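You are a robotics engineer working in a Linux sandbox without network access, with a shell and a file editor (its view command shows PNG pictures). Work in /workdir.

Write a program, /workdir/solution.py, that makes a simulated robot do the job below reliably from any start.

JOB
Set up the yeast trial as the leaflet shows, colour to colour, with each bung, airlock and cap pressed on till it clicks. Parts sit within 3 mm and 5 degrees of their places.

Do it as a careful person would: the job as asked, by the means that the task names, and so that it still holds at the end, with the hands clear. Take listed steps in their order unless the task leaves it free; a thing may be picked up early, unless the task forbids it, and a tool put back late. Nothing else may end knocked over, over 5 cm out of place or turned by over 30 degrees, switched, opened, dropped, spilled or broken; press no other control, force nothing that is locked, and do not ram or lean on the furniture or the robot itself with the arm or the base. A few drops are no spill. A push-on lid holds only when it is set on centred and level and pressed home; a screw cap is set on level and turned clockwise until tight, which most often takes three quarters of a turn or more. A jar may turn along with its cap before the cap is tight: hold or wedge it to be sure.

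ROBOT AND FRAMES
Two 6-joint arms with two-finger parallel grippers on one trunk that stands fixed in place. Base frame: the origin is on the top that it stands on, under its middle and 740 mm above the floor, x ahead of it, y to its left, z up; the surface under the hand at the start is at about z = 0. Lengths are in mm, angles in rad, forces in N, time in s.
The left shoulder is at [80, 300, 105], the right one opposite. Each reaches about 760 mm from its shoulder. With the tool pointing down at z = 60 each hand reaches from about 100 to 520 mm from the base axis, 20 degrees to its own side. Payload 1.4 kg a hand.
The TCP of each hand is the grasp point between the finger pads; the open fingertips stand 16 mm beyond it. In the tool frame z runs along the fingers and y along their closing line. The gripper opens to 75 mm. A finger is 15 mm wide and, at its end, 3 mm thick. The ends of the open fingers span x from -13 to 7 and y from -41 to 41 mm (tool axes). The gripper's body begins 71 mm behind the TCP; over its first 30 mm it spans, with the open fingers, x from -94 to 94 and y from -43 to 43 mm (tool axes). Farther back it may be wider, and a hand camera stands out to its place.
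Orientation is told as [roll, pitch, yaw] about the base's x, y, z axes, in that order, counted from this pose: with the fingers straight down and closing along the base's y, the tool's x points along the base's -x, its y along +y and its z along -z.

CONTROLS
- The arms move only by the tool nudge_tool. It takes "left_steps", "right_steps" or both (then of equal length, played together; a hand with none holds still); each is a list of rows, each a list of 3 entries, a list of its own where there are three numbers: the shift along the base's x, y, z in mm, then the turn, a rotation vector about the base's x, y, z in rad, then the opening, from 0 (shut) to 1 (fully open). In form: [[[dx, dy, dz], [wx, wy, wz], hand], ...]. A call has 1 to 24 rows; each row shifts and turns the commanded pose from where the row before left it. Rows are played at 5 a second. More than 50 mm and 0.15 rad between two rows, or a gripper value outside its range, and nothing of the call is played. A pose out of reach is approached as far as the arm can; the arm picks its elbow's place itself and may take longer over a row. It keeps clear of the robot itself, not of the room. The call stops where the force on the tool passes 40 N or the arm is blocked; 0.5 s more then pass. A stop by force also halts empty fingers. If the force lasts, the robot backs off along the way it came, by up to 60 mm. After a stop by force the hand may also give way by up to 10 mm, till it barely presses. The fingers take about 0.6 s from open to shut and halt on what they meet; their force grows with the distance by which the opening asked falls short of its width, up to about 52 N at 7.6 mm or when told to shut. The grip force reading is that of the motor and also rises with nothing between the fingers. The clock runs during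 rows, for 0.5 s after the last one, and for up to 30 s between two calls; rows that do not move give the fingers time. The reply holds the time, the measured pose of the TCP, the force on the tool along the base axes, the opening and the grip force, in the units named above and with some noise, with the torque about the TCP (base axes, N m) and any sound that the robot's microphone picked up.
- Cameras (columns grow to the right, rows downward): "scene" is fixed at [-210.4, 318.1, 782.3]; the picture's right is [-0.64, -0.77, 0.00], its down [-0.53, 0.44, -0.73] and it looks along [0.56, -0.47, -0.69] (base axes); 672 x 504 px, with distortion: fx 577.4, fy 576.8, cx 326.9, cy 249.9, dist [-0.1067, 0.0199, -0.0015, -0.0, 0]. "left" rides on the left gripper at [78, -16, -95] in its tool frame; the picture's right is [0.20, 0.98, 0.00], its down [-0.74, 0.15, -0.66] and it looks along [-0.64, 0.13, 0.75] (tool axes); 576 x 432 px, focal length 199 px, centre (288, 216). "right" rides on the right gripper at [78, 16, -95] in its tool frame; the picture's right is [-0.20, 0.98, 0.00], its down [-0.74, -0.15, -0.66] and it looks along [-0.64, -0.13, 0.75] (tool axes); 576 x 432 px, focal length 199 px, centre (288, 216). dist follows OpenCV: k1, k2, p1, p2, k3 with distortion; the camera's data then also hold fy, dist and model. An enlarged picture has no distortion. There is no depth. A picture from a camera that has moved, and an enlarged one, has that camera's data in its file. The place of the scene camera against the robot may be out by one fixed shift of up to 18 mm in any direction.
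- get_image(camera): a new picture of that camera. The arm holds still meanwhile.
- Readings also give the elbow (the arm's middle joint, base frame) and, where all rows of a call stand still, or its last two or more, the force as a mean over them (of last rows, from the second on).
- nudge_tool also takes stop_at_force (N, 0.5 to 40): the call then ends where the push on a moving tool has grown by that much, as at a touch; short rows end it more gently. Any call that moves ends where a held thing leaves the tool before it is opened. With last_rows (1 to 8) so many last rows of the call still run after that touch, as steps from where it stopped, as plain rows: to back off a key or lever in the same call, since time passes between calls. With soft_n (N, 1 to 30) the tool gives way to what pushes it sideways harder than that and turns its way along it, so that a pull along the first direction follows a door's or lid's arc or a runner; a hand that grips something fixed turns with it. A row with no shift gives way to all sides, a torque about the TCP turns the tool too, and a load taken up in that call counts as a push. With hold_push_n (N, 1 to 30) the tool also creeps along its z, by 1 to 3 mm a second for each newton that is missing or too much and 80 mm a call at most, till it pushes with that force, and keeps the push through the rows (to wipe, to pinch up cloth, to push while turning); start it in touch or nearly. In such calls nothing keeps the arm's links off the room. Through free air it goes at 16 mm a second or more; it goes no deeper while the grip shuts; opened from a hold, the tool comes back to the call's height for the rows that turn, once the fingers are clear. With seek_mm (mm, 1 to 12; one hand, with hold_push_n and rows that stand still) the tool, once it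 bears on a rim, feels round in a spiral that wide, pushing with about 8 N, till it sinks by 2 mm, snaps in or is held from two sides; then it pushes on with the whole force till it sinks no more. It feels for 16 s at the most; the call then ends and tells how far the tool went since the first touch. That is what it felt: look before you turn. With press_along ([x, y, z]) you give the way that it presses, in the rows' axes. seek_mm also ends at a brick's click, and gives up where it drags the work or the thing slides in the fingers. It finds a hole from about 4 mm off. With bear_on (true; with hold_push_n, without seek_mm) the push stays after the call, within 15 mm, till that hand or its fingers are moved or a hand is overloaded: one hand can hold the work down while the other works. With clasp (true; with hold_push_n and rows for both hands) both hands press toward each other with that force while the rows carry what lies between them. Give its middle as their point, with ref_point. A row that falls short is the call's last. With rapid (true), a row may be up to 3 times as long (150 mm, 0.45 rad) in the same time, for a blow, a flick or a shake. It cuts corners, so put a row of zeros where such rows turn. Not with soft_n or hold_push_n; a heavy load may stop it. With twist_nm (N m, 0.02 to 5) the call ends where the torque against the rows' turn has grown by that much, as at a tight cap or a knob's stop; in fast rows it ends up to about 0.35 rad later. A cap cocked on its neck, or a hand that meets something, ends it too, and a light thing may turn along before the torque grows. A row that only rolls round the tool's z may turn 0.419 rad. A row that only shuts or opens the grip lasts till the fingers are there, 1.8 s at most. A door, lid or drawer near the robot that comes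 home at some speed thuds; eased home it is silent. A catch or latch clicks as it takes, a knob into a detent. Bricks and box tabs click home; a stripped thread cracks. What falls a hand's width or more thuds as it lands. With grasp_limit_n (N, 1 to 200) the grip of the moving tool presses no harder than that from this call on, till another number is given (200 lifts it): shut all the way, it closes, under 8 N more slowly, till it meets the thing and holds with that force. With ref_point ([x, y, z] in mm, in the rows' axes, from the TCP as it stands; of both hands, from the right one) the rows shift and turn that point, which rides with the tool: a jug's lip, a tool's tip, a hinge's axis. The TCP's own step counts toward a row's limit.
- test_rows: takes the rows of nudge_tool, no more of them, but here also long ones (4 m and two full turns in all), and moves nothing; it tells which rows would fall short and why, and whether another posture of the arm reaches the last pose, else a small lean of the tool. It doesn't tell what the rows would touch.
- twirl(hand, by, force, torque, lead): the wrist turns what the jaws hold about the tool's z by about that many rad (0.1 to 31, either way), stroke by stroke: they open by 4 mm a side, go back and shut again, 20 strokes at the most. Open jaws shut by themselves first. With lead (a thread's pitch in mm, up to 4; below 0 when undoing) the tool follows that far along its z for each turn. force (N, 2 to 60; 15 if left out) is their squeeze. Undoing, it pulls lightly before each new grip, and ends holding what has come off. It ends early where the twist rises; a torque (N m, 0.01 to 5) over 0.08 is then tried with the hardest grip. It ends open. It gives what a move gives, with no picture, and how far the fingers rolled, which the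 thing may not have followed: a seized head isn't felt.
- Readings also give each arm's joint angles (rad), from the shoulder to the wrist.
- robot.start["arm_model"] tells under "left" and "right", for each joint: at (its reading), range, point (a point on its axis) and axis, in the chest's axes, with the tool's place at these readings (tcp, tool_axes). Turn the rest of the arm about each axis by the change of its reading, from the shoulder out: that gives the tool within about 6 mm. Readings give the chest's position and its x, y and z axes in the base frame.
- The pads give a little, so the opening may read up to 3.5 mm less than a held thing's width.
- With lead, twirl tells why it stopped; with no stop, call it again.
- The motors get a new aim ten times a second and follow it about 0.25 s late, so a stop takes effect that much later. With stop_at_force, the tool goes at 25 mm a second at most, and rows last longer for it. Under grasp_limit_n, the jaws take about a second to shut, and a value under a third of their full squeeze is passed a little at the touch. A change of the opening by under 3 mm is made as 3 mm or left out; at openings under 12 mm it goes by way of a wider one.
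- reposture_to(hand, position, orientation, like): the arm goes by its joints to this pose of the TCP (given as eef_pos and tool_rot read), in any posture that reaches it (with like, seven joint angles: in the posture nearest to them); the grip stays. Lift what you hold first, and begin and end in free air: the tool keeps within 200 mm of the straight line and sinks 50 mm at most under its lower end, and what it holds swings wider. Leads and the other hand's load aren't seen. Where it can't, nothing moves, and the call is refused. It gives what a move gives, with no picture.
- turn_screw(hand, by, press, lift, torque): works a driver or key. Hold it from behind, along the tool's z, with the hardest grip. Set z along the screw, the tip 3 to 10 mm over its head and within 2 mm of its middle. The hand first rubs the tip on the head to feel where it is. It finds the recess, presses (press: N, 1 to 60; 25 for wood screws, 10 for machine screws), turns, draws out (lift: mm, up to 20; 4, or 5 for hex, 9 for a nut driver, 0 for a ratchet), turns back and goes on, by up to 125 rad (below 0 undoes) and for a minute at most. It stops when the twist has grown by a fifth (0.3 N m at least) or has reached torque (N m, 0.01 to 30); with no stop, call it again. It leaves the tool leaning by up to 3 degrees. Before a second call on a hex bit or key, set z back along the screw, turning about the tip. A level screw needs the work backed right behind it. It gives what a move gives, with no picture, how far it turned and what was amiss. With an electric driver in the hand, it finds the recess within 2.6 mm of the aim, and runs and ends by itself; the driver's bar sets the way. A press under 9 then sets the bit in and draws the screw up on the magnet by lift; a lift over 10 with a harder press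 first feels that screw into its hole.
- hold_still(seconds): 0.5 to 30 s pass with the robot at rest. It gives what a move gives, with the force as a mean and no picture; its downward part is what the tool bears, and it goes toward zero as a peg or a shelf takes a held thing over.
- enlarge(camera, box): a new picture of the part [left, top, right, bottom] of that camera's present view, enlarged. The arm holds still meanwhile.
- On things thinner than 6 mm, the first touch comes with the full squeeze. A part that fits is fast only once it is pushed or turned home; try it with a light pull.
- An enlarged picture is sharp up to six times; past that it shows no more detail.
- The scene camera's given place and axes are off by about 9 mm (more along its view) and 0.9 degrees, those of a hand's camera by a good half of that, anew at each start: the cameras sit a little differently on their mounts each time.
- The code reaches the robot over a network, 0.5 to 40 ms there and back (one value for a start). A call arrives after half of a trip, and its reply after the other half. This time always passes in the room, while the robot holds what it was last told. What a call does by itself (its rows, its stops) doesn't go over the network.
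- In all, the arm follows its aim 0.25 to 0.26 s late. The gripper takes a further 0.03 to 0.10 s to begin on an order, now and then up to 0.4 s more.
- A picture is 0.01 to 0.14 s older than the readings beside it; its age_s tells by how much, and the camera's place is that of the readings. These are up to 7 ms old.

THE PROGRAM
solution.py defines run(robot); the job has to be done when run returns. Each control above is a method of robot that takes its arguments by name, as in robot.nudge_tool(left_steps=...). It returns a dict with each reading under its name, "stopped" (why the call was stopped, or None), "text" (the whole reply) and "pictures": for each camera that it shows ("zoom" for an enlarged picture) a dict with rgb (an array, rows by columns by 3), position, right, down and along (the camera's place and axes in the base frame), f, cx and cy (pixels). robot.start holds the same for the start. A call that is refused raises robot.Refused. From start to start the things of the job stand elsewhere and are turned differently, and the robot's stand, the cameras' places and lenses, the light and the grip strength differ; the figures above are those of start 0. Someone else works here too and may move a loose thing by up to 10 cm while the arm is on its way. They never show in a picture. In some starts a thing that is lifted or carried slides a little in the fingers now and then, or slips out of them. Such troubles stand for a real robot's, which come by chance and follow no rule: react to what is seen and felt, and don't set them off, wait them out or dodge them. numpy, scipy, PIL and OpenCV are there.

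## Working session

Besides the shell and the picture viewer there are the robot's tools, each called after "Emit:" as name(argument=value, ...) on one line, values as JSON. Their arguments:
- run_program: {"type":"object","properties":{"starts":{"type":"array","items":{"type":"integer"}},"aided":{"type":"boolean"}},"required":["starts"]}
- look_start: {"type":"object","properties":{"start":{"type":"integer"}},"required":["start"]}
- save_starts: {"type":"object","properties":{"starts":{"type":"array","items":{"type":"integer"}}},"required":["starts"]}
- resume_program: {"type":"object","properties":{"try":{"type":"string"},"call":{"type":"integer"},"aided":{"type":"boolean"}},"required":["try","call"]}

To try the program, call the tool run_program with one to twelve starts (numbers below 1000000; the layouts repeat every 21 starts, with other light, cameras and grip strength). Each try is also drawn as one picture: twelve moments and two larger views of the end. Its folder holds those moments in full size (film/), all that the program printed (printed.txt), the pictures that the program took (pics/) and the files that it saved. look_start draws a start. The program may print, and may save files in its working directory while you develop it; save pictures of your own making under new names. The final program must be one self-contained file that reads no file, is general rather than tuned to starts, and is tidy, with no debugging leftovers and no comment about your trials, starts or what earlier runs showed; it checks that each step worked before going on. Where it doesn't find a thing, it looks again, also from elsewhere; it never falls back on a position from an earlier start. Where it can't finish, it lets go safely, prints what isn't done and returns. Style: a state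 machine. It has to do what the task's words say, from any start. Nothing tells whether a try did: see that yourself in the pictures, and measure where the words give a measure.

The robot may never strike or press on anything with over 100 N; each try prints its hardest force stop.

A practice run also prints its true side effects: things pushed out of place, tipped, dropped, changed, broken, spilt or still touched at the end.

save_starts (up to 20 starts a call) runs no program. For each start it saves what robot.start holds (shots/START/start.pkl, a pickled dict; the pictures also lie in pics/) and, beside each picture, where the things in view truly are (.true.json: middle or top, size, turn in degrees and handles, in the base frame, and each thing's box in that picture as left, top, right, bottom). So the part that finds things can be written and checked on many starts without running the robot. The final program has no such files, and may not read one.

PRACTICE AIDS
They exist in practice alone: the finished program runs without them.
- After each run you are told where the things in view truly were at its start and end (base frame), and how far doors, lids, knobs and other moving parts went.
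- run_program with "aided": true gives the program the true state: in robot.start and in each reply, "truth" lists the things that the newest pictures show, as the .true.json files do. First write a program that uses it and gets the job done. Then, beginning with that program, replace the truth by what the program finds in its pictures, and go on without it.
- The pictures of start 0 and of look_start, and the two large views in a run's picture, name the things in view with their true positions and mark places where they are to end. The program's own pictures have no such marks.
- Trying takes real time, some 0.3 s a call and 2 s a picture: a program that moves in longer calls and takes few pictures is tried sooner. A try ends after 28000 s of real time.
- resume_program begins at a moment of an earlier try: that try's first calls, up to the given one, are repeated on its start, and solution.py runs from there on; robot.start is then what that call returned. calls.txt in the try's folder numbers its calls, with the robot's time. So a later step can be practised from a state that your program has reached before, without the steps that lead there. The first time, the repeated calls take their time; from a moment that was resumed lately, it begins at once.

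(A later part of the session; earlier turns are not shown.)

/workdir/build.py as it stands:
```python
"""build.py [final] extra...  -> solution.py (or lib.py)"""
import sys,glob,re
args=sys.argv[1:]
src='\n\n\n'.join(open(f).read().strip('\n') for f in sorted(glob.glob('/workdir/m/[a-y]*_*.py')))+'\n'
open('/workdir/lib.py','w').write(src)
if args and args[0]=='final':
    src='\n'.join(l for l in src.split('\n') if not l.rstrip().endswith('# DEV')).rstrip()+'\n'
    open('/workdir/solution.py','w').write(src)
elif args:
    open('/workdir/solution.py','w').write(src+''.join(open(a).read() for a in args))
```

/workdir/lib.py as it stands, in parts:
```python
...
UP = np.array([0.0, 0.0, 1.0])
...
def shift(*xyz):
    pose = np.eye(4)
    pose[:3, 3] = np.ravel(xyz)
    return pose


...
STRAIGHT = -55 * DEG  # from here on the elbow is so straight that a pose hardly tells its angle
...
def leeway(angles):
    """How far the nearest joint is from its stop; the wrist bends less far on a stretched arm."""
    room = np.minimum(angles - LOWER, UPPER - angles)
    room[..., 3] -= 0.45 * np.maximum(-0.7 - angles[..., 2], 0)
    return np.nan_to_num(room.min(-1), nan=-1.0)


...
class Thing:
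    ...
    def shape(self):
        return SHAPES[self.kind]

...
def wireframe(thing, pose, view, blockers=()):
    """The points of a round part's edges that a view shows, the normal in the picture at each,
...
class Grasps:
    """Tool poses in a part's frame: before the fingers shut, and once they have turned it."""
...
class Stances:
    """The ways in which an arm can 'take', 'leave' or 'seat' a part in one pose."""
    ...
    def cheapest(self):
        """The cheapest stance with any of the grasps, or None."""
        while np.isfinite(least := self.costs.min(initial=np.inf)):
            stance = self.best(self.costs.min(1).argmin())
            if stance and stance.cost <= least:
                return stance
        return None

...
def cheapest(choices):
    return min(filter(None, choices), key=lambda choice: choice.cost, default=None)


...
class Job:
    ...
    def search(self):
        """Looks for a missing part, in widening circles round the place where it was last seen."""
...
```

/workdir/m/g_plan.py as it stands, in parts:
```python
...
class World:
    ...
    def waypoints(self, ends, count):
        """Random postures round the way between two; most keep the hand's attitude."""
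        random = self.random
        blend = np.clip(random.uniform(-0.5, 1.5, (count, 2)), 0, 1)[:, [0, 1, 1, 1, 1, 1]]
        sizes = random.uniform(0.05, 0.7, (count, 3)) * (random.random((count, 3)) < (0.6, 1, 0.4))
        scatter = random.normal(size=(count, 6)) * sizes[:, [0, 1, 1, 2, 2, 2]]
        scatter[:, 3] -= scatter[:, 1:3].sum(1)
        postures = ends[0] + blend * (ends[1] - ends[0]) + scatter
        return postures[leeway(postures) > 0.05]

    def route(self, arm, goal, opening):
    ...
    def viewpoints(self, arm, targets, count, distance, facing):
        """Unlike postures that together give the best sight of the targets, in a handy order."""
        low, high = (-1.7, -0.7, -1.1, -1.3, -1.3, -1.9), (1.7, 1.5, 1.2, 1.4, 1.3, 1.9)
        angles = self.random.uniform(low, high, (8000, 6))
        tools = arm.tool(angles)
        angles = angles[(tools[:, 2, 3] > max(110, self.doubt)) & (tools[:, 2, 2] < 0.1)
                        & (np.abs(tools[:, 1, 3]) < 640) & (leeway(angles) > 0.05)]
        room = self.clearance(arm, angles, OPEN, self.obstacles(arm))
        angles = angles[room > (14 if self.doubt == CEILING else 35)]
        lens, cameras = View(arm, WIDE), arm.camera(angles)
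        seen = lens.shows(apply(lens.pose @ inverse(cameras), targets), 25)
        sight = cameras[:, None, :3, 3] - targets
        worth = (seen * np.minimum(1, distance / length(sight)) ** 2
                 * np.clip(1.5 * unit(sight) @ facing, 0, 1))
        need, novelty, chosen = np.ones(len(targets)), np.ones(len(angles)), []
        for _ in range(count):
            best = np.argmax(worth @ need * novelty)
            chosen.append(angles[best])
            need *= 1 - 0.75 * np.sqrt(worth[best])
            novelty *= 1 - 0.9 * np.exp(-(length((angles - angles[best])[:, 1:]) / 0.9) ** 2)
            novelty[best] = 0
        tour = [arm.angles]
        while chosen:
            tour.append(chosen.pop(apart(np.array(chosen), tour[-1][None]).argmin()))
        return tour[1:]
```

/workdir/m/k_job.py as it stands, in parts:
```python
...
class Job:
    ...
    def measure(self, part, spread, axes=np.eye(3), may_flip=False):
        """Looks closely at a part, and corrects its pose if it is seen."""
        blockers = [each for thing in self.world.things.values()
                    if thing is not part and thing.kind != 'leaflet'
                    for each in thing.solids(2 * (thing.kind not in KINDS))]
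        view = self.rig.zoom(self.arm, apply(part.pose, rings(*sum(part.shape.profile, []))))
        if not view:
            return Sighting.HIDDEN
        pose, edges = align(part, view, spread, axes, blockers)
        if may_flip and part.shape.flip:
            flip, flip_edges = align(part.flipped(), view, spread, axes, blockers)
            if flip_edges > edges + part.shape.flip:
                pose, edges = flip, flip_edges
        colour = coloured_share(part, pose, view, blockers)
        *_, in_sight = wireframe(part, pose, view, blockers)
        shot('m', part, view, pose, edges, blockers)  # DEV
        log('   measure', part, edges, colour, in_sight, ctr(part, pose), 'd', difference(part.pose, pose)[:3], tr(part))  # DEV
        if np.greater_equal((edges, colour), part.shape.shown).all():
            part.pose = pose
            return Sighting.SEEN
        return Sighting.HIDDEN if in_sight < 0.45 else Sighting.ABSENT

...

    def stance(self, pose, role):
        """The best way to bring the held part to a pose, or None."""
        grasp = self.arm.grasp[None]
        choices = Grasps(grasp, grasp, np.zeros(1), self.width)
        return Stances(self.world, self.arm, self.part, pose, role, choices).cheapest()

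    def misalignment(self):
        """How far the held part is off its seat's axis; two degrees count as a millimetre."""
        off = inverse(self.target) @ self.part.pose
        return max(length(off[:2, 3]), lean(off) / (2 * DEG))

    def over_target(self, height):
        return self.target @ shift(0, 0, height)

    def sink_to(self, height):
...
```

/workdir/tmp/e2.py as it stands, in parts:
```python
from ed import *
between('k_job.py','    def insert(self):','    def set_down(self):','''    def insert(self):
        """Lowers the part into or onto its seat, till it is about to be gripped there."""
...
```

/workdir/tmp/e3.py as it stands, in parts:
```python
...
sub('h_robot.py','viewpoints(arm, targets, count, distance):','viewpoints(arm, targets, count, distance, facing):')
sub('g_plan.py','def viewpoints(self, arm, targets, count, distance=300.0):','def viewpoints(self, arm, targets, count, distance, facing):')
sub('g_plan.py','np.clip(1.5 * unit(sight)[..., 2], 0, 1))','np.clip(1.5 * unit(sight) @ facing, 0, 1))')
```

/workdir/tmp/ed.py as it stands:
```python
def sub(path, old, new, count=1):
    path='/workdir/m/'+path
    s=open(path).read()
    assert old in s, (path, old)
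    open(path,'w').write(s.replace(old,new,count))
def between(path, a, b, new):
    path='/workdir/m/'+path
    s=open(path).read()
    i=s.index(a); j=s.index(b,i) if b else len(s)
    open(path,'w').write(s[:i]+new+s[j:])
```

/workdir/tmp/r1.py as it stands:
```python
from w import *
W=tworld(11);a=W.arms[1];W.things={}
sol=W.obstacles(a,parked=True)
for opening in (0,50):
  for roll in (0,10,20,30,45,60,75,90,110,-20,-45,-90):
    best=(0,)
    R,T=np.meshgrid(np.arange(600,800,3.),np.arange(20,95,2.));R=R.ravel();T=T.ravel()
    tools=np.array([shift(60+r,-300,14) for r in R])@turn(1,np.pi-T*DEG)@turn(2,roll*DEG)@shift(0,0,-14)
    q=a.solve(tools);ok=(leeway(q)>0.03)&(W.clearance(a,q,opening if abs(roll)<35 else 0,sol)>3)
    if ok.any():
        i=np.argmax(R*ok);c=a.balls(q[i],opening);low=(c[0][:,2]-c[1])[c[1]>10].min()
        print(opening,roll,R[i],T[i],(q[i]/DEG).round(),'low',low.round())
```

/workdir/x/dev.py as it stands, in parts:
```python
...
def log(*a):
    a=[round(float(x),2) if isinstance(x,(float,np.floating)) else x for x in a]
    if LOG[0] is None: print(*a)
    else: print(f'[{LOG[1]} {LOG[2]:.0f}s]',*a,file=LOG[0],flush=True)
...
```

```bash
cd /workdir && for s in 3158 3161 3152 3166; do echo == $s; grep -n -B12 -A9 "TROUBLE.*cannot be put" runs/046_start$s/log.txt | grep -E "move|TROUBLE|stance|grip|measure|SET_DOWN|LET_GO" | cut -c1-200; done
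```

```text
== 3158
45-[214 320s]    move red cap left leave 15.66 0 w 41 h 19.49 tilt 50.0 [ -5.   71.4 -62.2  29.7  -0.1   4. ] [ 340. -240.]
47-[225 365s]    measure red cap 0.76 1.0 1.0 [766.  243.    6.7] lean 0.1 d [-0.  -0.2 -1.3] 
48-[228 367s]    measure red cap 0.79 1.0 1.0 [766.2 242.8   7.3] lean 0.2 d [ 0.2 -0.2  0.7] 
51-[237 379s]    grip 40.0 5.5 [-2.   0.1  0.4]
53-[240 380s]    measure red cap 0.69 0.97 1.0 [750.6 243.2  57.7] lean 0.8 d [ 1.5 -2.   5.2] 
55:[240 380s] TROUBLE the red cap cannot be put there the way it is held
57-[243 382s]    measure red cap 0.77 0.96 1.0 [731.9 245.7 103.1] lean 0.9 d [-0.2  0.1 -0.4] 
59-[243 382s]    stance 13.41 [-56.3  67.9 -55.3  25.3   1.6   1.5]
60-[247 391s] SET_DOWN red cap
61-[248 391s]    measure red cap 0.77 1.0 1.0 [ 461.3 -269.8   33.5] lean 0.4 d [ 0.6 -0.3  0.2] 
64-[256 397s]    measure red cap 0.65 1.0 1.0 [ 460.5 -275.     7.9] lean 0.1 d [ 0.5 -5.  -0.1] 
78-[282 444s]    move blue cap right leave 11.14 0 w 41 h 20.89 tilt 30.0 [ 26.7  59.8 -49.7  52.4  -0.7   4.9] [190. -90.]
80-[287 452s]    measure blue cap 0.74 1.0 1.0 [584.  -34.9   5.4] lean 0.4 d [ 1.4 -0.1 -2.8] 
81-[290 454s]    measure blue cap 0.73 1.0 1.0 [583.9 -35.    5.2] lean 0.3 d [-0.1 -0.1 -0.1] 
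84-[293 458s]    grip 40.0 10.3 [-0.4 -0.1  0.4]
86-[296 460s]    measure blue cap 0.74 1.0 1.0 [574.6 -39.8  58.2] lean 0.4 d [ 0.8 -0.6  2.7] 
88:[296 460s] TROUBLE the blue cap cannot be put there the way it is held
90-[299 462s]    measure blue cap 0.74 1.0 1.0 [556.3 -49.8 102.5] lean 0.4 d [ 0.1 -0.3 -0.2] 
91-[299 462s] LET_GO blue cap
== 3161
53-[205 317s]    measure yellow airlock 0.72 0.73 1.0 [251.9 -94.   17.5] lean 90.4 d [-11.5  -9.1   0.8] 
55-[205 317s]    move blue airlock right leave 14.94 0 w 9 h 2.4 tilt 140.0 [ -7.4  68.8 -58.5  32.2  14.  -11.9] [220.  16.]
57-[210 336s]    measure blue airlock 0.8 0.71 1.0 [ 765.1 -328.9   14.5] lean 90.4 d [ 0.8  2.8 -2.2] 
58-[213 338s]    measure blue airlock 0.8 0.76 0.92 [ 766.  -331.6   16.5] lean 90.2 d [ 0.9 -2.6  1.8] 
61-[216 343s]    grip 7.4 44.3 [-1.4 -0.2  0.7]
63-[219 344s]    measure blue airlock 0.38 0.32 1.0 [ 778.1 -336.2   53.3] lean 77.4 d [112.4  23.7 -15.6] 
65:[219 344s] TROUBLE the blue airlock cannot be put there the way it is held
67-[222 347s]    measure blue airlock 0.32 0.28 1.0 [ 758.  -340.5  104.1] lean 77.6 d [-2.7 -0.5  0.2] 
68-[222 347s] LET_GO blue airlock
== 3152
36-[164 233s]    move blue airlock right leave 10.68 0 w 34 h 60.99 tilt -70.0 [20.9 28.7  0.9 37.2  2.  -0.3] [272.  188.1]
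38-[173 276s]    measure blue airlock 0.64 0.8 1.0 [ 483.1 -138.4   15.1] lean 89.7 d [ 0.1  0.9 -2.2] 
39-[176 278s]    measure blue airlock 0.67 0.76 1.0 [ 483.4 -139.1   14.5] lean 89.7 d [ 0.3 -0.7 -0.5] 
42-[181 285s]    grip 32.9 33.8 [-0.2 -0.1  0.2]
44-[184 287s]    measure blue airlock 0.7 0.75 1.0 [ 476.3 -143.2   69.5] lean 90.1 d [-0.4 -0.7  3.4] 
46:[184 287s] TROUBLE the blue airlock cannot be put there the way it is held
48-[187 289s]    measure blue airlock 0.72 0.88 1.0 [ 469.9 -145.9  118.8] lean 90.3 d [ 0.2  0.5 -0.1] 
49-[187 289s] LET_GO blue airlock
58-[212 322s]    measure blue airlock 0.73 0.85 0.63 [ 446.  -159.1   15.2] lean 90.3 d [-101.   -58.9   -1.6] 
60-[212 322s]    move blue airlock right leave 13.46 0 w 34 h 47.34 tilt 108.0 [20.9 25.7  3.7 39.7 -1.8 10.7] [228.  111.9]
62-[217 352s]    measure blue airlock 0.64 0.9 0.62 [ 445.9 -159.6   15.8] lean 90.2 d [-0.1 -0.5 -1.4] 
63-[220 353s]    measure blue airlock 0.77 0.93 0.52 [ 445.8 -159.1   15.1] lean 90.2 d [-0.1  0.4 -0.8] 
66-[225 360s]    grip 34.0 34.3 [0.7 0.1 0.4]
68-[228 361s]    measure blue airlock 0.66 0.93 1.0 [ 471.5 -148.3   69.2] lean 89.9 d [109.3  36.9   1.7] 
70:[228 361s] TROUBLE the blue airlock cannot be put there the way it is held
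72-[231 363s]    measure blue airlock 0.68 0.88 1.0 [ 463.  -151.   117.8] lean 89.7 d [-0.2  0.  -0.3] 
74-[231 363s]    stance 6.39 [  62.2   44.8  -27.6   65.3   23.  -107.6]
75-[235 374s] SET_DOWN blue airlock
76-[236 374s]    measure blue airlock 0.71 0.97 1.0 [250.  150.2  43.7] lean 89.4 d [-1.6  1.3  0.2] 
79-[244 380s]    measure blue airlock 0.69 0.88 1.0 [249.5 151.2  15.3] lean 89.9 d [-0.5  1.4 -1.7] 
== 3166
39-[178 291s]    measure yellow airlock 0.61 0.93 0.55 [ 445.8 -197.8   13.8] lean 90.7 d [-115.4   22.8    1.7] 
41-[178 291s]    move yellow airlock right leave 12.55 0 w 34 h 45.84 tilt 116.0 [ 18.2  17.7  14.9  30.5 -14.5  39.7] [211.9 158. ]
43-[183 321s]    measure yellow airlock 0.53 0.89 0.65 [ 445.7 -197.7   15.7] lean 90.6 d [-0.   0.3 -1.9] 
44-[186 323s]    measure yellow airlock 0.58 0.86 0.48 [ 444.9 -197.7   14.9] lean 90.7 d [-0.8  0.  -0.8] 
47-[189 326s]    grip 32.6 38.6 [-0.6  0.1  1.1]
49-[192 328s]    measure yellow airlock 0.59 0.74 1.0 [ 476.9 -208.3   65.3] lean 89.5 d [111.3 -46.4  -1.1] 
51:[192 328s] TROUBLE the yellow airlock cannot be put there the way it is held
53-[195 330s]    measure yellow airlock 0.61 0.54 1.0 [ 467.5 -203.8  114.3] lean 89.1 d [-0.2  0.1 -0.1] 
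55-[195 330s]    stance 2.31 [ 76.   42.8 -26.7  52.5 -21.4  76.2]
56-[199 338s] SET_DOWN yellow airlock
57-[200 338s]    measure yellow airlock 0.6 0.72 1.0 [249.4 178.5  42.7] lean 89.2 d [ 0.1  0.6 -0. ] 
60-[208 344s]    measure yellow airlock 0.59 0.79 1.0 [249.8 181.5  11. ] lean 89.6 d [-0.2  1.3 -6.4] 
```

```bash
cd /workdir && python3 - <<'E'
import re,glob
for f in sorted(glob.glob('runs/046*/log.txt')):
    for l in open(f):
        m=re.search(r'measure (\w+ \w+) ([\d.]+) ([\d.]+) ([\d.]+) \[(.*?)\] lean ([\d.]+) d \[(.*?)\]',l)
        if m:
            d=[float(x) for x in m[7].split()]
            if sum(x*x for x in d)**.5>(60 if 'airlock' in l else 14): print(f[5:18],l.strip()[:150])
E
```

```text
046_start3152 [212 322s]    measure blue airlock 0.73 0.85 0.63 [ 446.  -159.1   15.2] lean 90.3 d [-101.   -58.9   -1.6]
046_start3152 [228 361s]    measure blue airlock 0.66 0.93 1.0 [ 471.5 -148.3   69.2] lean 89.9 d [109.3  36.9   1.7]
046_start3161 [219 344s]    measure blue airlock 0.38 0.32 1.0 [ 778.1 -336.2   53.3] lean 77.4 d [112.4  23.7 -15.6]
046_start3166 [178 291s]    measure yellow airlock 0.61 0.93 0.55 [ 445.8 -197.8   13.8] lean 90.7 d [-115.4   22.8    1.7]
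046_start3166 [192 328s]    measure yellow airlock 0.59 0.74 1.0 [ 476.9 -208.3   65.3] lean 89.5 d [111.3 -46.4  -1.1]
```

```bash
cd /workdir && ./mo 046_start3152 173-244 && cp tmp/mo.png tmp/mo1.png && ./mo 046_start3161 210-260 && cp tmp/mo.png tmp/a.png && ./mo 046_start3166 170-208; ./lz 046_start3161 205 300 | head -40
```

```text
205 m yellow airlock 0.72 0.73 1 [251.9 -94. 17.5] lean 90.4 d [-11.5 -9.1 0.8] 
205 move blue airlock right leave 14.94 0 w 9 h 2.4 tilt 140 [-7.4 68.8 -58.5 32.2 14. -11.9] [220. 16.]
210 m blue airlock 0.8 0.71 1 [765.1 -328.9 14.5] lean 90.4 d [0.8 2.8 -2.2] 
213 m blue airlock 0.8 0.76 0.92 [766. -331.6 16.5] lean 90.2 d [0.9 -2.6 1.8] 
216 grip 7.4 44.3 [-1.4 -0.2 0.7]
216 LIFT blue airlock
219 m blue airlock 0.38 0.32 1 [778.1 -336.2 53.3] lean 77.4 d [112.4 23.7 -15.6] 
219 CARRY blue airlock
219 TROUBLE the blue airlock cannot be put there the way it is held
219 RECOVER blue airlock
222 m blue airlock 0.32 0.28 1 [758. -340.5 104.1] lean 77.6 d [-2.7 -0.5 0.2] 
222 LET_GO blue airlock
231 SEARCH blue airlock
242 blue True [('airlock', 741, -316, 15, 0.94)]
242 blue False [('airlock', 744, -315, 15, 0.85)]
242 found blue airlock [730.2 -320.3 14.6] lean 90.0 
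242 move blue airlock right leave 15.39 0 w 9 h 2.67 tilt 138 [-8. 59.2 -41.6 29.5 21. -20.3] [198. 21.9]
247 m blue airlock 0.82 0.71 0.87 [729.3 -320. 16.7] lean 90.2 d [-0.8 -0.1 -0.1] 
250 m blue airlock 0.8 0.81 0.84 [729.4 -320. 16.8] lean 90.1 d [0.1 -0.1 0. ] 
253 grip 7.8 43.4 [0.8 -0.5 1.1]
253 LIFT blue airlock
256 m blue airlock 0.71 0.79 1 [712.2 -326.5 61.6] lean 90.5 d [0.8 -0.1 -0.4] 
256 CARRY blue airlock
260 SET_DOWN blue airlock
261 m blue airlock 0.66 0.87 1 [220.7 56.3 40.9] lean 91.2 d [0.9 0.1 0.7] 
265 RELEASE blue airlock
268 CHECK blue airlock
269 m blue airlock 0.78 0.8 1 [218.7 60.9 17. ] lean 90.4 d [-1.3 0.9 0.3] 
269 move red bottle left seat 1.53 0 w 35 h 123.72 tilt 40 [-30.4 -0.2 20.8 27. 1.9 -3.5] [338.8 -19.7]
278 m red bottle 0.61 0.79 1 [413.4 111.9 64. ] lean 0.2 d [1.4 2.2 0. ] 
281 m red bottle 0.61 0.85 1 [412.8 110.7 63.9] lean 0.2 d [-0.7 -1.2 -0.2] 
284 grip 34.8 46.6 [0. -0.4 2.1]
284 LIFT red bottle
287 m red bottle 0.6 0.9 1 [394.1 121.5 107.8] lean 1.6 d [0.4 -1.5 -0.2] 
287 CARRY red bottle
289 LINE_UP red bottle
290 m red bottle 0.6 0.85 1 [337.4 -14.1 121.2] lean 1.5 d [0. -0.5 -0. ] 
294 line [-1.5 -3.1 42. ] 0.16 
296 line [-1.2 -0.3 34.9] 0.45 
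298 line [-0.6 0.4 37. ] 0.57 
```

View /workdir/tmp/mo1.png

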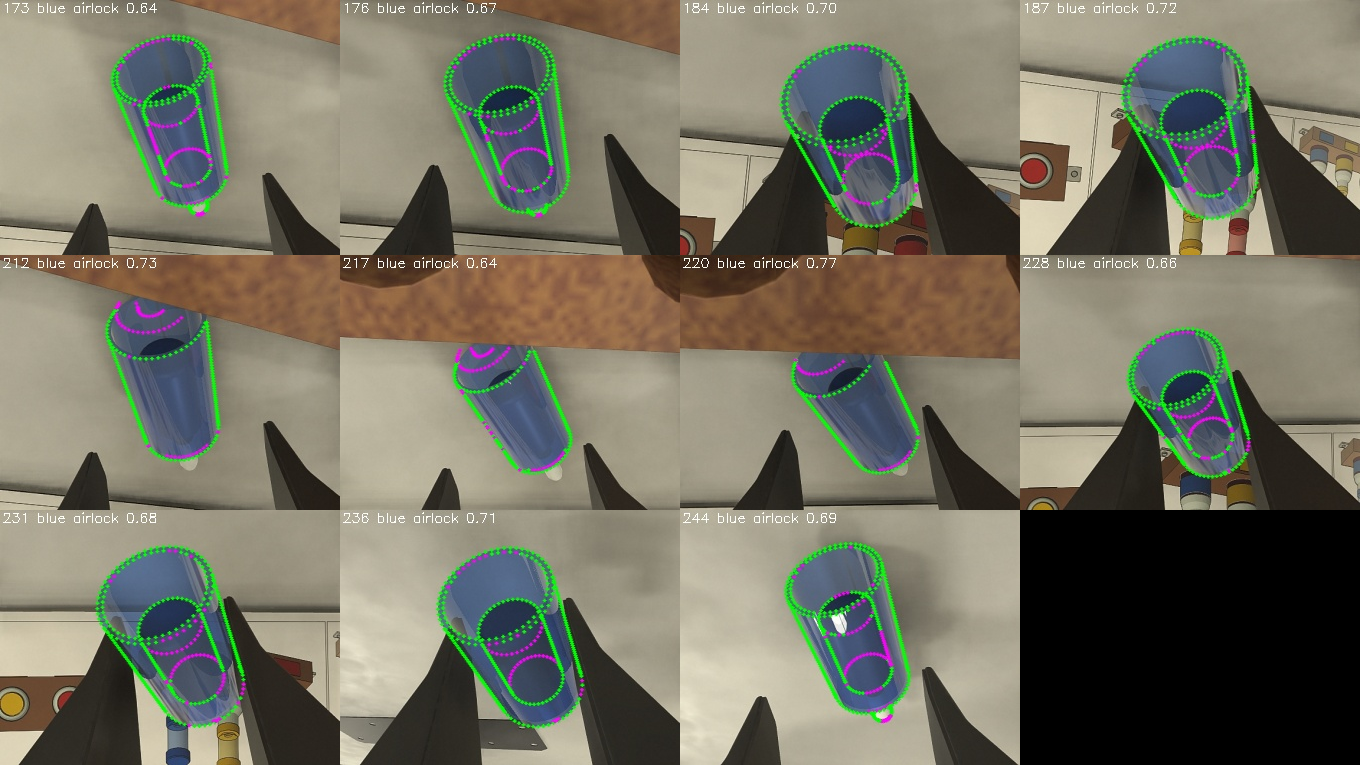

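View /workdir/tmp/a.png

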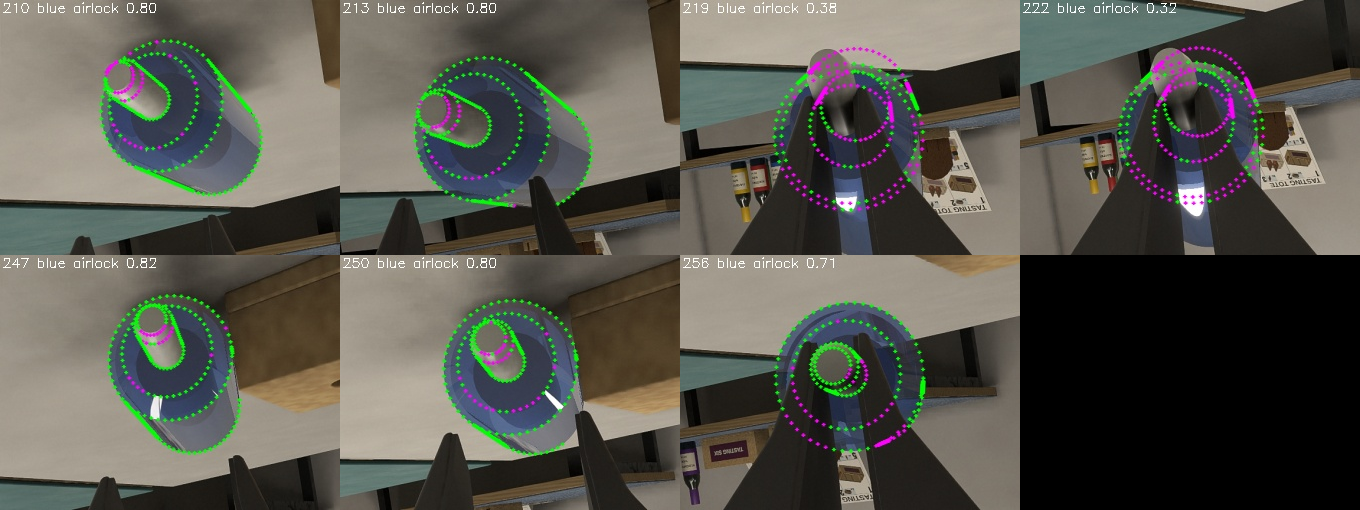

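View /workdir/tmp/mo.png

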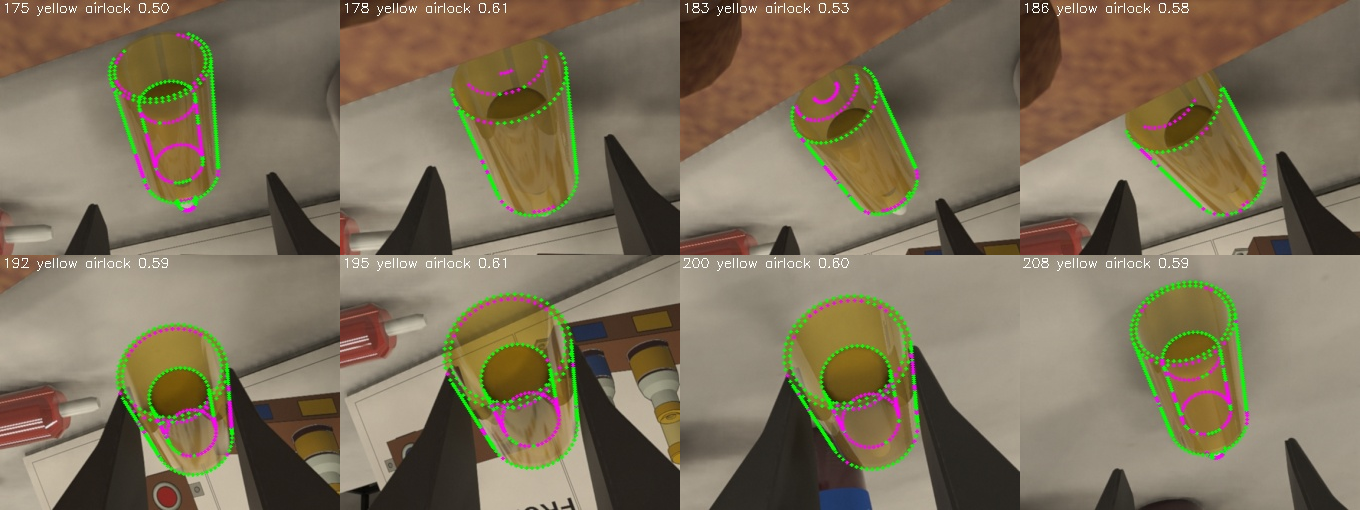

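```bash
cd /workdir && cat > tmp/e.py <<'E'
from ed import *
sub('k_job.py', """            if flip_edges > edges + part.shape.flip:
""", """            *_, in_sight = wireframe(part, flip, view, blockers)
            if flip_edges > max(edges + part.shape.flip, 0.5) and in_sight > 0.8:
""")
between('k_job.py', "    def stance(self, pose, role):", "    def misalignment", '''    def stance(self, pose, role):
        """The best way to bring the held part to a pose, or None.

        Where the fingers would meet the table first, a part is left just above it.
        """
        grasp = self.arm.grasp[None]
        choices = Grasps(grasp, grasp, np.zeros(1), self.width)
        for rise in (0, 3, 6) if role == 'leave' else (0,):
            stances = Stances(self.world, self.arm, self.part, shift(rise * UP) @ pose, role, choices)
            if stance := stances.cheapest():
                return stance
        return None

''')
sub('k_job.py', """            stances = Stances(self.world, self.arm, self.part, shift(rise * UP) @ pose, role, choices)
            if stance := stances.cheapest():
""", """            goal = shift(rise * UP) @ pose
            if stance := Stances(self.world, self.arm, self.part, goal, role, choices).cheapest():
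""")
sub('g_plan.py', "(-1.7, -0.7, -1.1, -1.3, -1.3, -1.9)", "(-1.7, -0.7, -0.85, -1.3, -1.3, -1.9)")
sub('g_plan.py', "        return postures[leeway(postures) > 0.05]\n", "        return postures[(leeway(postures) > 0.05) & (postures[:, 2] >= min(STRAIGHT, *ends[:, 2]))]\n")
E
PYTHONPATH=tmp python3 tmp/e.py && python3 build.py x/dev.py x/r1.py && python3 tmp/lint.py 100; sed -n '/3158/p' /dev/null; ./lz 046_start3158 282 345 | head -50; ./lz 046_start3167 690 760 | head -40
```

```text
2514 lines
long Counter({130: 24, 122: 2, 110: 2, 120: 2, 126: 1, 106: 1, 128: 1, 114: 1, 112: 1})
never read ['SHOTS', '_', '__getattr__', '__init__', '__str__', 'approach', 'carry', 'check', 'cooked', 'engage', 'finish', 'g', 'grip', 'insert', 'let_go', 'lift', 'line_up', 'loosen', 'press', 'recover', 'release', 'set_down', 'survey', 'time']
undefined {'trouble', 'refusal'}
unused in trace {'g'}
unused in resumed {'n'}
blank 2426 0 def log(*a):
blank 2430 0 def trace(g,arm,r):
blank 2433 0 def raw(v):
blank 2436 0 def cooked(r,arms):
blank 2439 0 def crop(thing,v,size=300,pose=None,tint=True,reac
blank 2451 0 def shot(tag,thing,v,pose,score,blockers=()):
blank 2458 0 class Counted:
blank 2470 0 def tr(p):
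blank 2473 0 def ctr(p,pose=None):
blank 2476 0 def save_state(job,name):
blank 2479 0 def load_world(name):
blank 2487 0 def resumed(robot,name):
blank 2493 0 def wire(thing,v,pose,size=400,blockers=()):
931 140     log('BA', len(views), len(points), np.median(miss).round(2), (miss < 1).mean().round(2), np.bincount(seen_in[miss < 1]).tolist())  # DEV
1161 155     log(colour, usual, [(part.kind, *part.middle.round().tolist(), round(float(score + least), 2)) for each in options for score, part in each[1:]])  # DEV
1404 138             log('STOP', reply['stopped'], [k for k in reply if k not in self.robot.start and 'mean' not in k and 'allow' not in k])  # DEV
1413 127             log('BARRED', arm.name, len(aims), verdict[:230], arm.motor_angles(aims[int(short[1].split(',')[0])]) / DEG)  # DEV
1519 123         log('   settle', first[:3], first[3:] / DEG, tries, difference(arm.tool(), tool) / [1, 1, 1, DEG, DEG, DEG])  # DEV
1993 106                 log('TROUBLE', trouble if isinstance(trouble, Trouble) else traceback.format_exc())  # DEV
2030 128         log('   measure', part, edges, colour, in_sight, ctr(part, pose), 'd', difference(part.pose, pose)[:3], tr(part))  # DEV
2055 157         log('   line', self.part.pose[:3, 3] - self.target[:3, 3], lean(inverse(self.target) @ self.part.pose) / DEG, tr(self.part), tr(self.support))  # DEV
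2092 136         log('   in', height, miss[:3], miss[3:] / DEG, 'F', self.arm.force, 'w', self.arm.width, tr(self.part), tr(self.support))  # DEV
2160 272         log('   move', self.part, self.arm.name, move.role, move.cost, world.daring, 'w', self.width, 'h', grasp[2, 3], 'tilt', np.arctan2(length(grasp[:2, 2]) * np.sign(grasp[2, 0] * -1), -grasp[2, 2]) / DEG, self.arm.solve(move.take.tool) / DEG, move.goal[:2, 3])  # DEV
2287 144             log('   twist', len(stretch), 'off', off[:3], off[3:] / DEG, 'F', arm.force, 'w', arm.width, tr(self.part), tr(self.support))  # DEV
2300 134             log('   push', arm.push, 'off', off[:3], off[3:] / DEG, 'F', arm.force, 'w', arm.width, tr(part), tr(self.support))  # DEV
2332 144         if seating: log('   check', (inverse(self.world.seat(part)) @ part.pose)[:3, 3], self.world.gap(part), self.snapped(), part.home)  # DEV
2432 190     TRACE.append(dict(n=LOG[1],arm=arm.name,aim=arm.aim,reading=arm.reading,f=arm.force,m=r[arm.name+'_moment'],w=arm.width,gf=r[arm.name+'_gripper_force'],t=r['time_s'],held=str(arm.held)))
2435 249     return dict(arm=v.arm.name,pic=dict(png=cv2.imencode('.png',v.rgb)[1],f=v.focal,cx=v.centre[0],cy=v.centre[1],position=R[:3,3],right=R[:3,0],down=R[:3,1],along=R[:3,2]),heading=v.backlash/DRAG,reading=v.reading,width=v.opening,other=v.other[1:])
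2437 131     a=arms[r['arm']=='right'];o=arms[r['arm']=='left'];a.reading,a.width=r['reading'],r['width'];a.angles=a.motor_angles(a.reading)
2438 136     a.heading=r.get('heading',np.zeros(6));v=View(a,dict(r['pic'],rgb=cv2.imdecode(r['pic']['png'],1)));v.other=(o,*r['other']);return v
2443 111     px,dep=v.project(P);q=np.clip(px,0,v.size);c=(q.min(0)+q.max(0))/2;h=np.ptp(q,axis=0).max()*.7+4;s=size/2/h
2444 139     M=np.array([[s,0,size/2-(c[0]-.5)*s],[0,s,size/2-(c[1]-.5)*s]]);img=cv2.warpAffine(v.rgb[...,::-1],M,(size,size),flags=cv2.INTER_CUBIC)
2445 161     if tint: m=cv2.warpAffine(v.tinted(thing.colour)*255,M,(size,size))>127;img[cv2.morphologyEx(m.astype('u1'),cv2.MORPH_GRADIENT,np.ones((2,2)))>0]=(255,255,0)
2446 123     off=find_edges(v,thing.colour,px,N,max(1.5,reach*v.focal/dep.mean()));seen=v.shows(P,past_hand=thing is not v.arm.held)
2454 121     im=cv2.resize(crop(thing,v,300,pose,tint=False),(340,255)) if thing.kind=='rack' else wire(thing,v,pose,255,blockers)
2455 140     cv2.putText(im,f'{LOG[1]} {thing} {score:.2f}',(2,12),0,.45,(255,255,255),1);cv2.imwrite(f'fits/{LOG[1]:04d}_{tag}_{thing.kind}.jpg',im)
2457 269     pickle.dump(dict(tag=tag,kind=thing.kind,colour=thing.colour,prior=thing.pose,pose=pose,score=score,blockers=list(blockers),held=thing is h,load=h and (h.kind,h.colour,h.pose),views=[raw(v)],truth=dict(TRUTH)),open(f'fits/{LOG[1]:04d}_{tag}_{thing.kind}.pkl','wb'))
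2464 110                 if any(w in l.lower() for w in ('click','thud','sound','heard','crack')): log('SOUND',l[:200])
2467 143                 for t in (T['things'] if isinstance(T,dict) else T): TRUTH[t['name'].replace('trial ','').replace('dust ','')]=dict(t,n=LOG[1])
2478 235     pickle.dump(dict(n=LOG[1],arms=[{k:v for k,v in vars(a).items() if k!='held'} for a in W.arms],things={k:vars(t) for k,t in W.things.items()},wells=W.wells,extra={k:v for k,v in vars(W).items() if k in ('known',)}),open(name,'wb'))
2482 114         a=Arm.__new__(Arm);a.heading=np.zeros(6);a.push=0.0;a.barred=[];vars(a).update(v,held=None);arms.append(a)
2484 195     if abs(list(W.wells.values())[0][1,3])+abs(list(W.wells.values())[1][1,3])>1e-6: W.wells={k:shift(round((inverse(W.things['cork rack'].pose)@w)[0,3]),0,WELL_FLOOR) for k,w in W.wells.items()}
2488 121     W=load_world(name);pics={h:dict(position=[0,0,0],right=[1,0,0],down=[0,1,0],along=[0,0,1]) for h in ('left','right')}
2489 139     r=Counted(robot);n=LOG[1];r.start=dict(r.hold_still(seconds=.5),pictures=pics);job=Job(r);job.world=job.rig.world=W;job.rig.arms=W.arms
2494 137     P,N,_=wireframe(thing,pose,v,blockers);img=cv2.resize(v.rgb[...,::-1],(size*4//3,size),interpolation=cv2.INTER_AREA);s=size/v.size[1]
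2497 148         for p,k in zip(v.project(P)[0],S): cv2.circle(img,((p*s-.5)*16).astype(int).tolist(),20,(0,255,0) if k>.4 else (255,0,255),-1,cv2.LINE_AA,4)
2502 113     LOG[0]=open('log.txt','w');opts=open('/workdir/resume.txt').read().split() if robot.start['time_s']>0 else []
2513 137     print('home',sum(p.home for p in job.world.parts()),'snaps',job.rig.snaps,'troubles',job.tries['troubles'],'calls',LOG[1],'t',LOG[2])
282 yellow True [('airlock', 675, 10, 15, 0.85)]
282 yellow False [('airlock', 674, 9, 16, 0.76)]
282 found yellow airlock [668. 20. 14.9] lean 90.0 
282 move blue cap right leave 11.14 0 w 41 h 20.89 tilt 30 [26.7 59.8 -49.7 52.4 -0.7 4.9] [190. -90.]
287 m blue cap 0.74 1.0 1 [584. -34.9 5.4] lean 0.4 d [1.4 -0.1 -2.8] 
290 m blue cap 0.73 1.0 1 [583.9 -35. 5.2] lean 0.3 d [-0.1 -0.1 -0.1] 
293 grip 40.0 10.3 [-0.4 -0.1 0.4]
293 LIFT blue cap
296 m blue cap 0.74 1.0 1 [574.6 -39.8 58.2] lean 0.4 d [0.8 -0.6 2.7] 
296 CARRY blue cap
296 TROUBLE the blue cap cannot be put there the way it is held
296 RECOVER blue cap
299 m blue cap 0.74 1.0 1 [556.3 -49.8 102.5] lean 0.4 d [0.1 -0.3 -0.2] 
299 LET_GO blue cap
308 SEARCH blue cap
317 blue True [('cap', 553, -49, 7, 0.95)]
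317 blue False [('cap', 553, -50, 6, 0.95)]
317 found blue cap [553.1 -49.5 7. ] lean 0.0 
317 move yellow airlock left leave 14.53 0 w 34 h 31.23 tilt 140 [-20. 66.8 -54.9 32.9 -26.2 27.9] [340. -196.]
326 m yellow airlock 0.81 0.51 1 [667.6 19.4 16.6] lean 90.2 d [-0.3 -0.5 -0.3] 
329 m yellow airlock 0.82 0.53 1 [667.3 19.7 16.2] lean 90.2 d [-0.5 0.1 -0.4] 
334 grip 33.0 33.3 [0.1 0.5 0.3]
334 LIFT yellow airlock
337 m yellow airlock 0.75 0.49 1 [649.8 42.6 58.6] lean 90.0 d [-2.7 -2.1 1.6] 
337 CARRY yellow airlock
341 SET_DOWN yellow airlock
342 m yellow airlock 0.81 0.6 1 [341.5 -242.1 41.1] lean 90.9 d [1.1 0.4 -0. ] 
690 m yellow cap 0.75 1.0 1 [161.1 -538.6 8.1] lean 0.5 d [0.2 -0.3 0.1] 
693 grip 40.4 7.2 [-0.3 0.6 0.2]
693 LIFT yellow cap
696 m yellow cap 0.76 1.0 1 [149. -539.5 58. ] lean 0.6 d [-0.9 -1.3 0.3] 
696 CARRY yellow cap
698 STOP stopped in row 16 (right hand): the held thing left the tool; the commanded pose is now the md one ['stopped in row 16 (right hand)']
698 TROUBLE the right arm was stopped on its way
698 RECOVER yellow cap
698 LET_GO yellow cap
701 SEARCH yellow cap
710 yellow True [('cap', 245, -605, 8, 0.85)]
710 yellow False [('cap', 245, -605, 8, 0.89)]
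710 found yellow cap [244.7 -605.1 8.2] lean 0.0 
710 move blue cap right seat 3.75 0 w 41 h 20.89 tilt 30 [56. -16.8 53. 52.9 -29.7 85.4] [326.4 -292.1]
719 m blue cap 0.76 1.0 1 [204.4 -173.6 7.8] lean 0.6 d [1.8 0.7 -0.2] 
722 m blue cap 0.74 1.0 1 [204.4 -173.3 8. ] lean 0.6 d [-0. 0.3 0.2] 
725 grip 40.0 6.9 [-0.4 0.2 0.1]
725 LIFT blue cap
728 m blue cap 0.68 1.0 1 [194.4 -166.7 59.7] lean 0.7 d [-0.9 1.2 1.1] 
728 CARRY blue cap
734 LINE_UP blue cap
735 m blue cap 0.74 1.0 1 [328.7 -294.1 249.5] lean 1.9 d [0.9 -0.6 -0.1] 
740 m blue airlock 0.54 1.0 0.77 [328.1 -291.6 171. ] lean 1.4 d [1.1 -0.5 0.1] 
740 line [-2. -0.6 19.6] 1.15 
743 m blue airlock 0.53 1.0 0.71 [327.9 -291.6 171.4] lean 1.7 d [0.1 0.1 0.3] 
743 line [0.8 -1.9 13.1] 1.31 
746 m blue airlock 0.53 1.0 0.74 [328. -291.7 171.4] lean 1.6 d [0. -0.3 0. ] 
746 line [-0.8 2.3 15.6] 0.59 
749 m blue airlock 0.54 1.0 0.75 [327.8 -291.4 171.4] lean 1.6 d [-0.2 0.4 0.1] 
749 line [0.3 0.4 16. ] 0.58 
750 m blue cap 0.71 1.0 1 [326.9 -290.4 227.8] lean 2.1 d [-0. 0.9 -0.6] 
753 m blue airlock 0.55 1.0 0.73 [327.9 -291.3 171.5] lean 1.7 d [0.1 0. 0.1] 
753 line [-0. 0.7 15.1] 0.57 
754 m blue cap 0.71 1.0 1 [326.9 -291.7 228.2] lean 2.3 d [0.3 -0.8 0.7] 
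754 INSERT blue cap
756 in 6 [0.8 0.4 -0.3] [0.6 -0.7 0.1] F [1.5 0.3 1. ] w 40.0 
757 m blue cap 0.71 1.0 1 [326.9 -291.3 218.2] lean 2.4 d [-0.3 -0. -0. ] 
757 ENGAGE blue cap
760 in 0 [0.7 0.1 1. ] [0.5 -0.7 0.1] F [0.5 -0.4 2.6] w 39.6 
760 PRESS blue cap
```

```bash
cd /workdir && python3 - <<'E'
import re,glob,collections
for f in sorted(glob.glob('runs/046*/log.txt')):
    L=open(f).read()
    c=collections.Counter(re.findall(r'move \w+ (\w+) \w+ (refit|leave)',L))
    print(f[5:18],dict(c),'barred',L.count('BARRED'),'loosen',L.count('LOOSEN'),'search',L.count('SEARCH'))
E
grep -h -E "check \[" runs/046*/log.txt | grep -v "True True" | cut -c1-100 | head -70
```

```text
046_start3150 {('airlock', 'leave'): 1, ('cap', 'leave'): 1, ('bung', 'refit'): 2} barred 0 loosen 1 search 1
046_start3152 {('airlock', 'leave'): 3} barred 0 loosen 1 search 2
046_start3158 {('cap', 'leave'): 3, ('airlock', 'leave'): 2, ('bung', 'refit'): 1} barred 0 loosen 0 search 2
046_start3159 {('airlock', 'refit'): 1} barred 0 loosen 0 search 1
046_start3161 {('airlock', 'leave'): 3, ('bung', 'refit'): 1} barred 0 loosen 0 search 1
046_start3163 {('airlock', 'leave'): 2} barred 0 loosen 1 search 1
046_start3164 {('cap', 'leave'): 1, ('bung', 'refit'): 2} barred 0 loosen 1 search 3
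046_start3165 {('cap', 'leave'): 1, ('bung', 'refit'): 2} barred 0 loosen 2 search 2
046_start3166 {('airlock', 'leave'): 2} barred 0 loosen 0 search 1
046_start3167 {('bung', 'refit'): 1} barred 0 loosen 1 search 1
046_start3168 {('bung', 'leave'): 1, ('airlock', 'leave'): 1} barred 0 loosen 0 search 0
046_start3170 {} barred 0 loosen 0 search 1
[278 399s]    check [-0.5  1.9  0. ] 0.02 False True
[318 441s]    check [0.4 2.4 0.4] 0.37 False True
[362 489s]    check [0.5 1.1 0.3] 0.34 False True
[420 548s]    check [-1.   2.1  5.7] 5.65 False False
[598 740s]    check [ 0.1 -0.6  2.7] 2.67 False False
[313 455s]    check [1.8 3.4 0.7] 0.67 False True
[355 499s]    check [ 2.2  2.4 -0.3] -0.27 False True
[399 550s]    check [0.4 4.2 1.5] 1.53 False True
[421 623s]    check [-0.9 -0.4 -0.2] -0.17 False True
[467 675s]    check [-1.9  1.1 -0. ] -0.01 False True
[512 730s]    check [-0.8 -0.5 -0.6] -0.59 False True
[681 917s]    check [-0.6  0.3 -0.9] -0.94 False False
[230 358s]    check [0.7 1.7 0.8] 0.81 False True
[266 392s]    check [0.4 0.2 1.3] 1.31 False True
[304 433s]    check [ 0.9 -0.8  1.3] 1.25 False True
[649 820s]    check [-0.4  1.1  1.8] 1.84 False False
[309 476s]    check [ 2.3 -0.5  0.9] 0.94 False True
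[359 536s]    check [0.4 0.3 1. ] 0.96 False True
[403 590s]    check [0.8 0.3 0.3] 0.35 False True
[551 750s]    check [-0.3 -0.3  4.5] 4.54 False False
[266 403s]    check [1.7 2.  0.2] 0.21 False True
[304 451s]    check [ 2.2 -0.8 -0.4] -0.44 False True
[371 525s]    check [0.1 0.9 0.7] 0.74 False True
[247 364s]    check [ 2.8  1.9 -0.5] -0.46 False True
[295 418s]    check [-0.3  2.4  0.1] 0.06 False True
[343 472s]    check [0.7 0.5 0.8] 0.77 False True
[494 627s]    check [0.9 0.  4.5] 4.46 False False
[531 660s]    check [-0.9 -1.7  4.7] 4.7 False False
[247 368s]    check [1.5 1.  1. ] 0.96 False True
[384 546s]    check [1.5 0.3 1.4] 1.39 False True
[453 618s]    check [-0.7  1.   0.6] 0.57 False True
[508 681s]    check [-3.2 -1.8  5.1] 5.14 False False
[538 710s]    check [-1.5  0.3  4.6] 4.64 False False
[246 389s]    check [ 1.5  0.7 -0.7] -0.67 False True
[292 442s]    check [-0.4  1.9  0.3] 0.32 False True
[334 488s]    check [1.2 0.5 1.4] 1.38 False True
[202 308s]    check [1.  0.4 0.4] 0.43 False True
[244 352s]    check [ 1.4  2.6 -0.9] -0.88 False True
[296 416s]    check [0.1 1.3 0.8] 0.8 False True
[448 575s]    check [-0.3  1.6  1.8] 1.79 False False
[326 495s]    check [0.3 3.7 0.1] 0.07 False True
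[366 537s]    check [-1.8  3.6  0.1] 0.08 False True
[408 585s]    check [ 1.2  0.8 -0.2] -0.19 False True
[208 306s]    check [-0.9  3.   0.5] 0.55 False True
[254 360s]    check [0.9 0.1 1.1] 1.09 False True
[292 400s]    check [1.2 0.3 1.4] 1.36 False True
```

```bash
cd /workdir && python3 build.py final && python3 tmp/lint.py 100; grep -n -E "DEV|log\(|trace|shot\(|pickle|open\(" solution.py; python3 -c "
import ast;ast.parse(open('solution.py').read());print('ok')"; cp solution.py tmp/final_047.py
```

```text
2387 lines
long Counter()
never read ['_', '__init__', '__str__', 'approach', 'carry', 'check', 'choose', 'engage', 'finish', 'grip', 'insert', 'let_go', 'lift', 'line_up', 'loosen', 'press', 'recover', 'release', 'set_down', 'survey']
undefined {'refusal', 'trouble'}
916:        damping = 1e-7 + 1e-5 * np.trace(curvature, axis1=1, axis2=2)
931:    sure = (np.bincount(track, miss < 1) >= 3) & (np.trace(doubt, axis1=1, axis2=2) < 16)
ok
```

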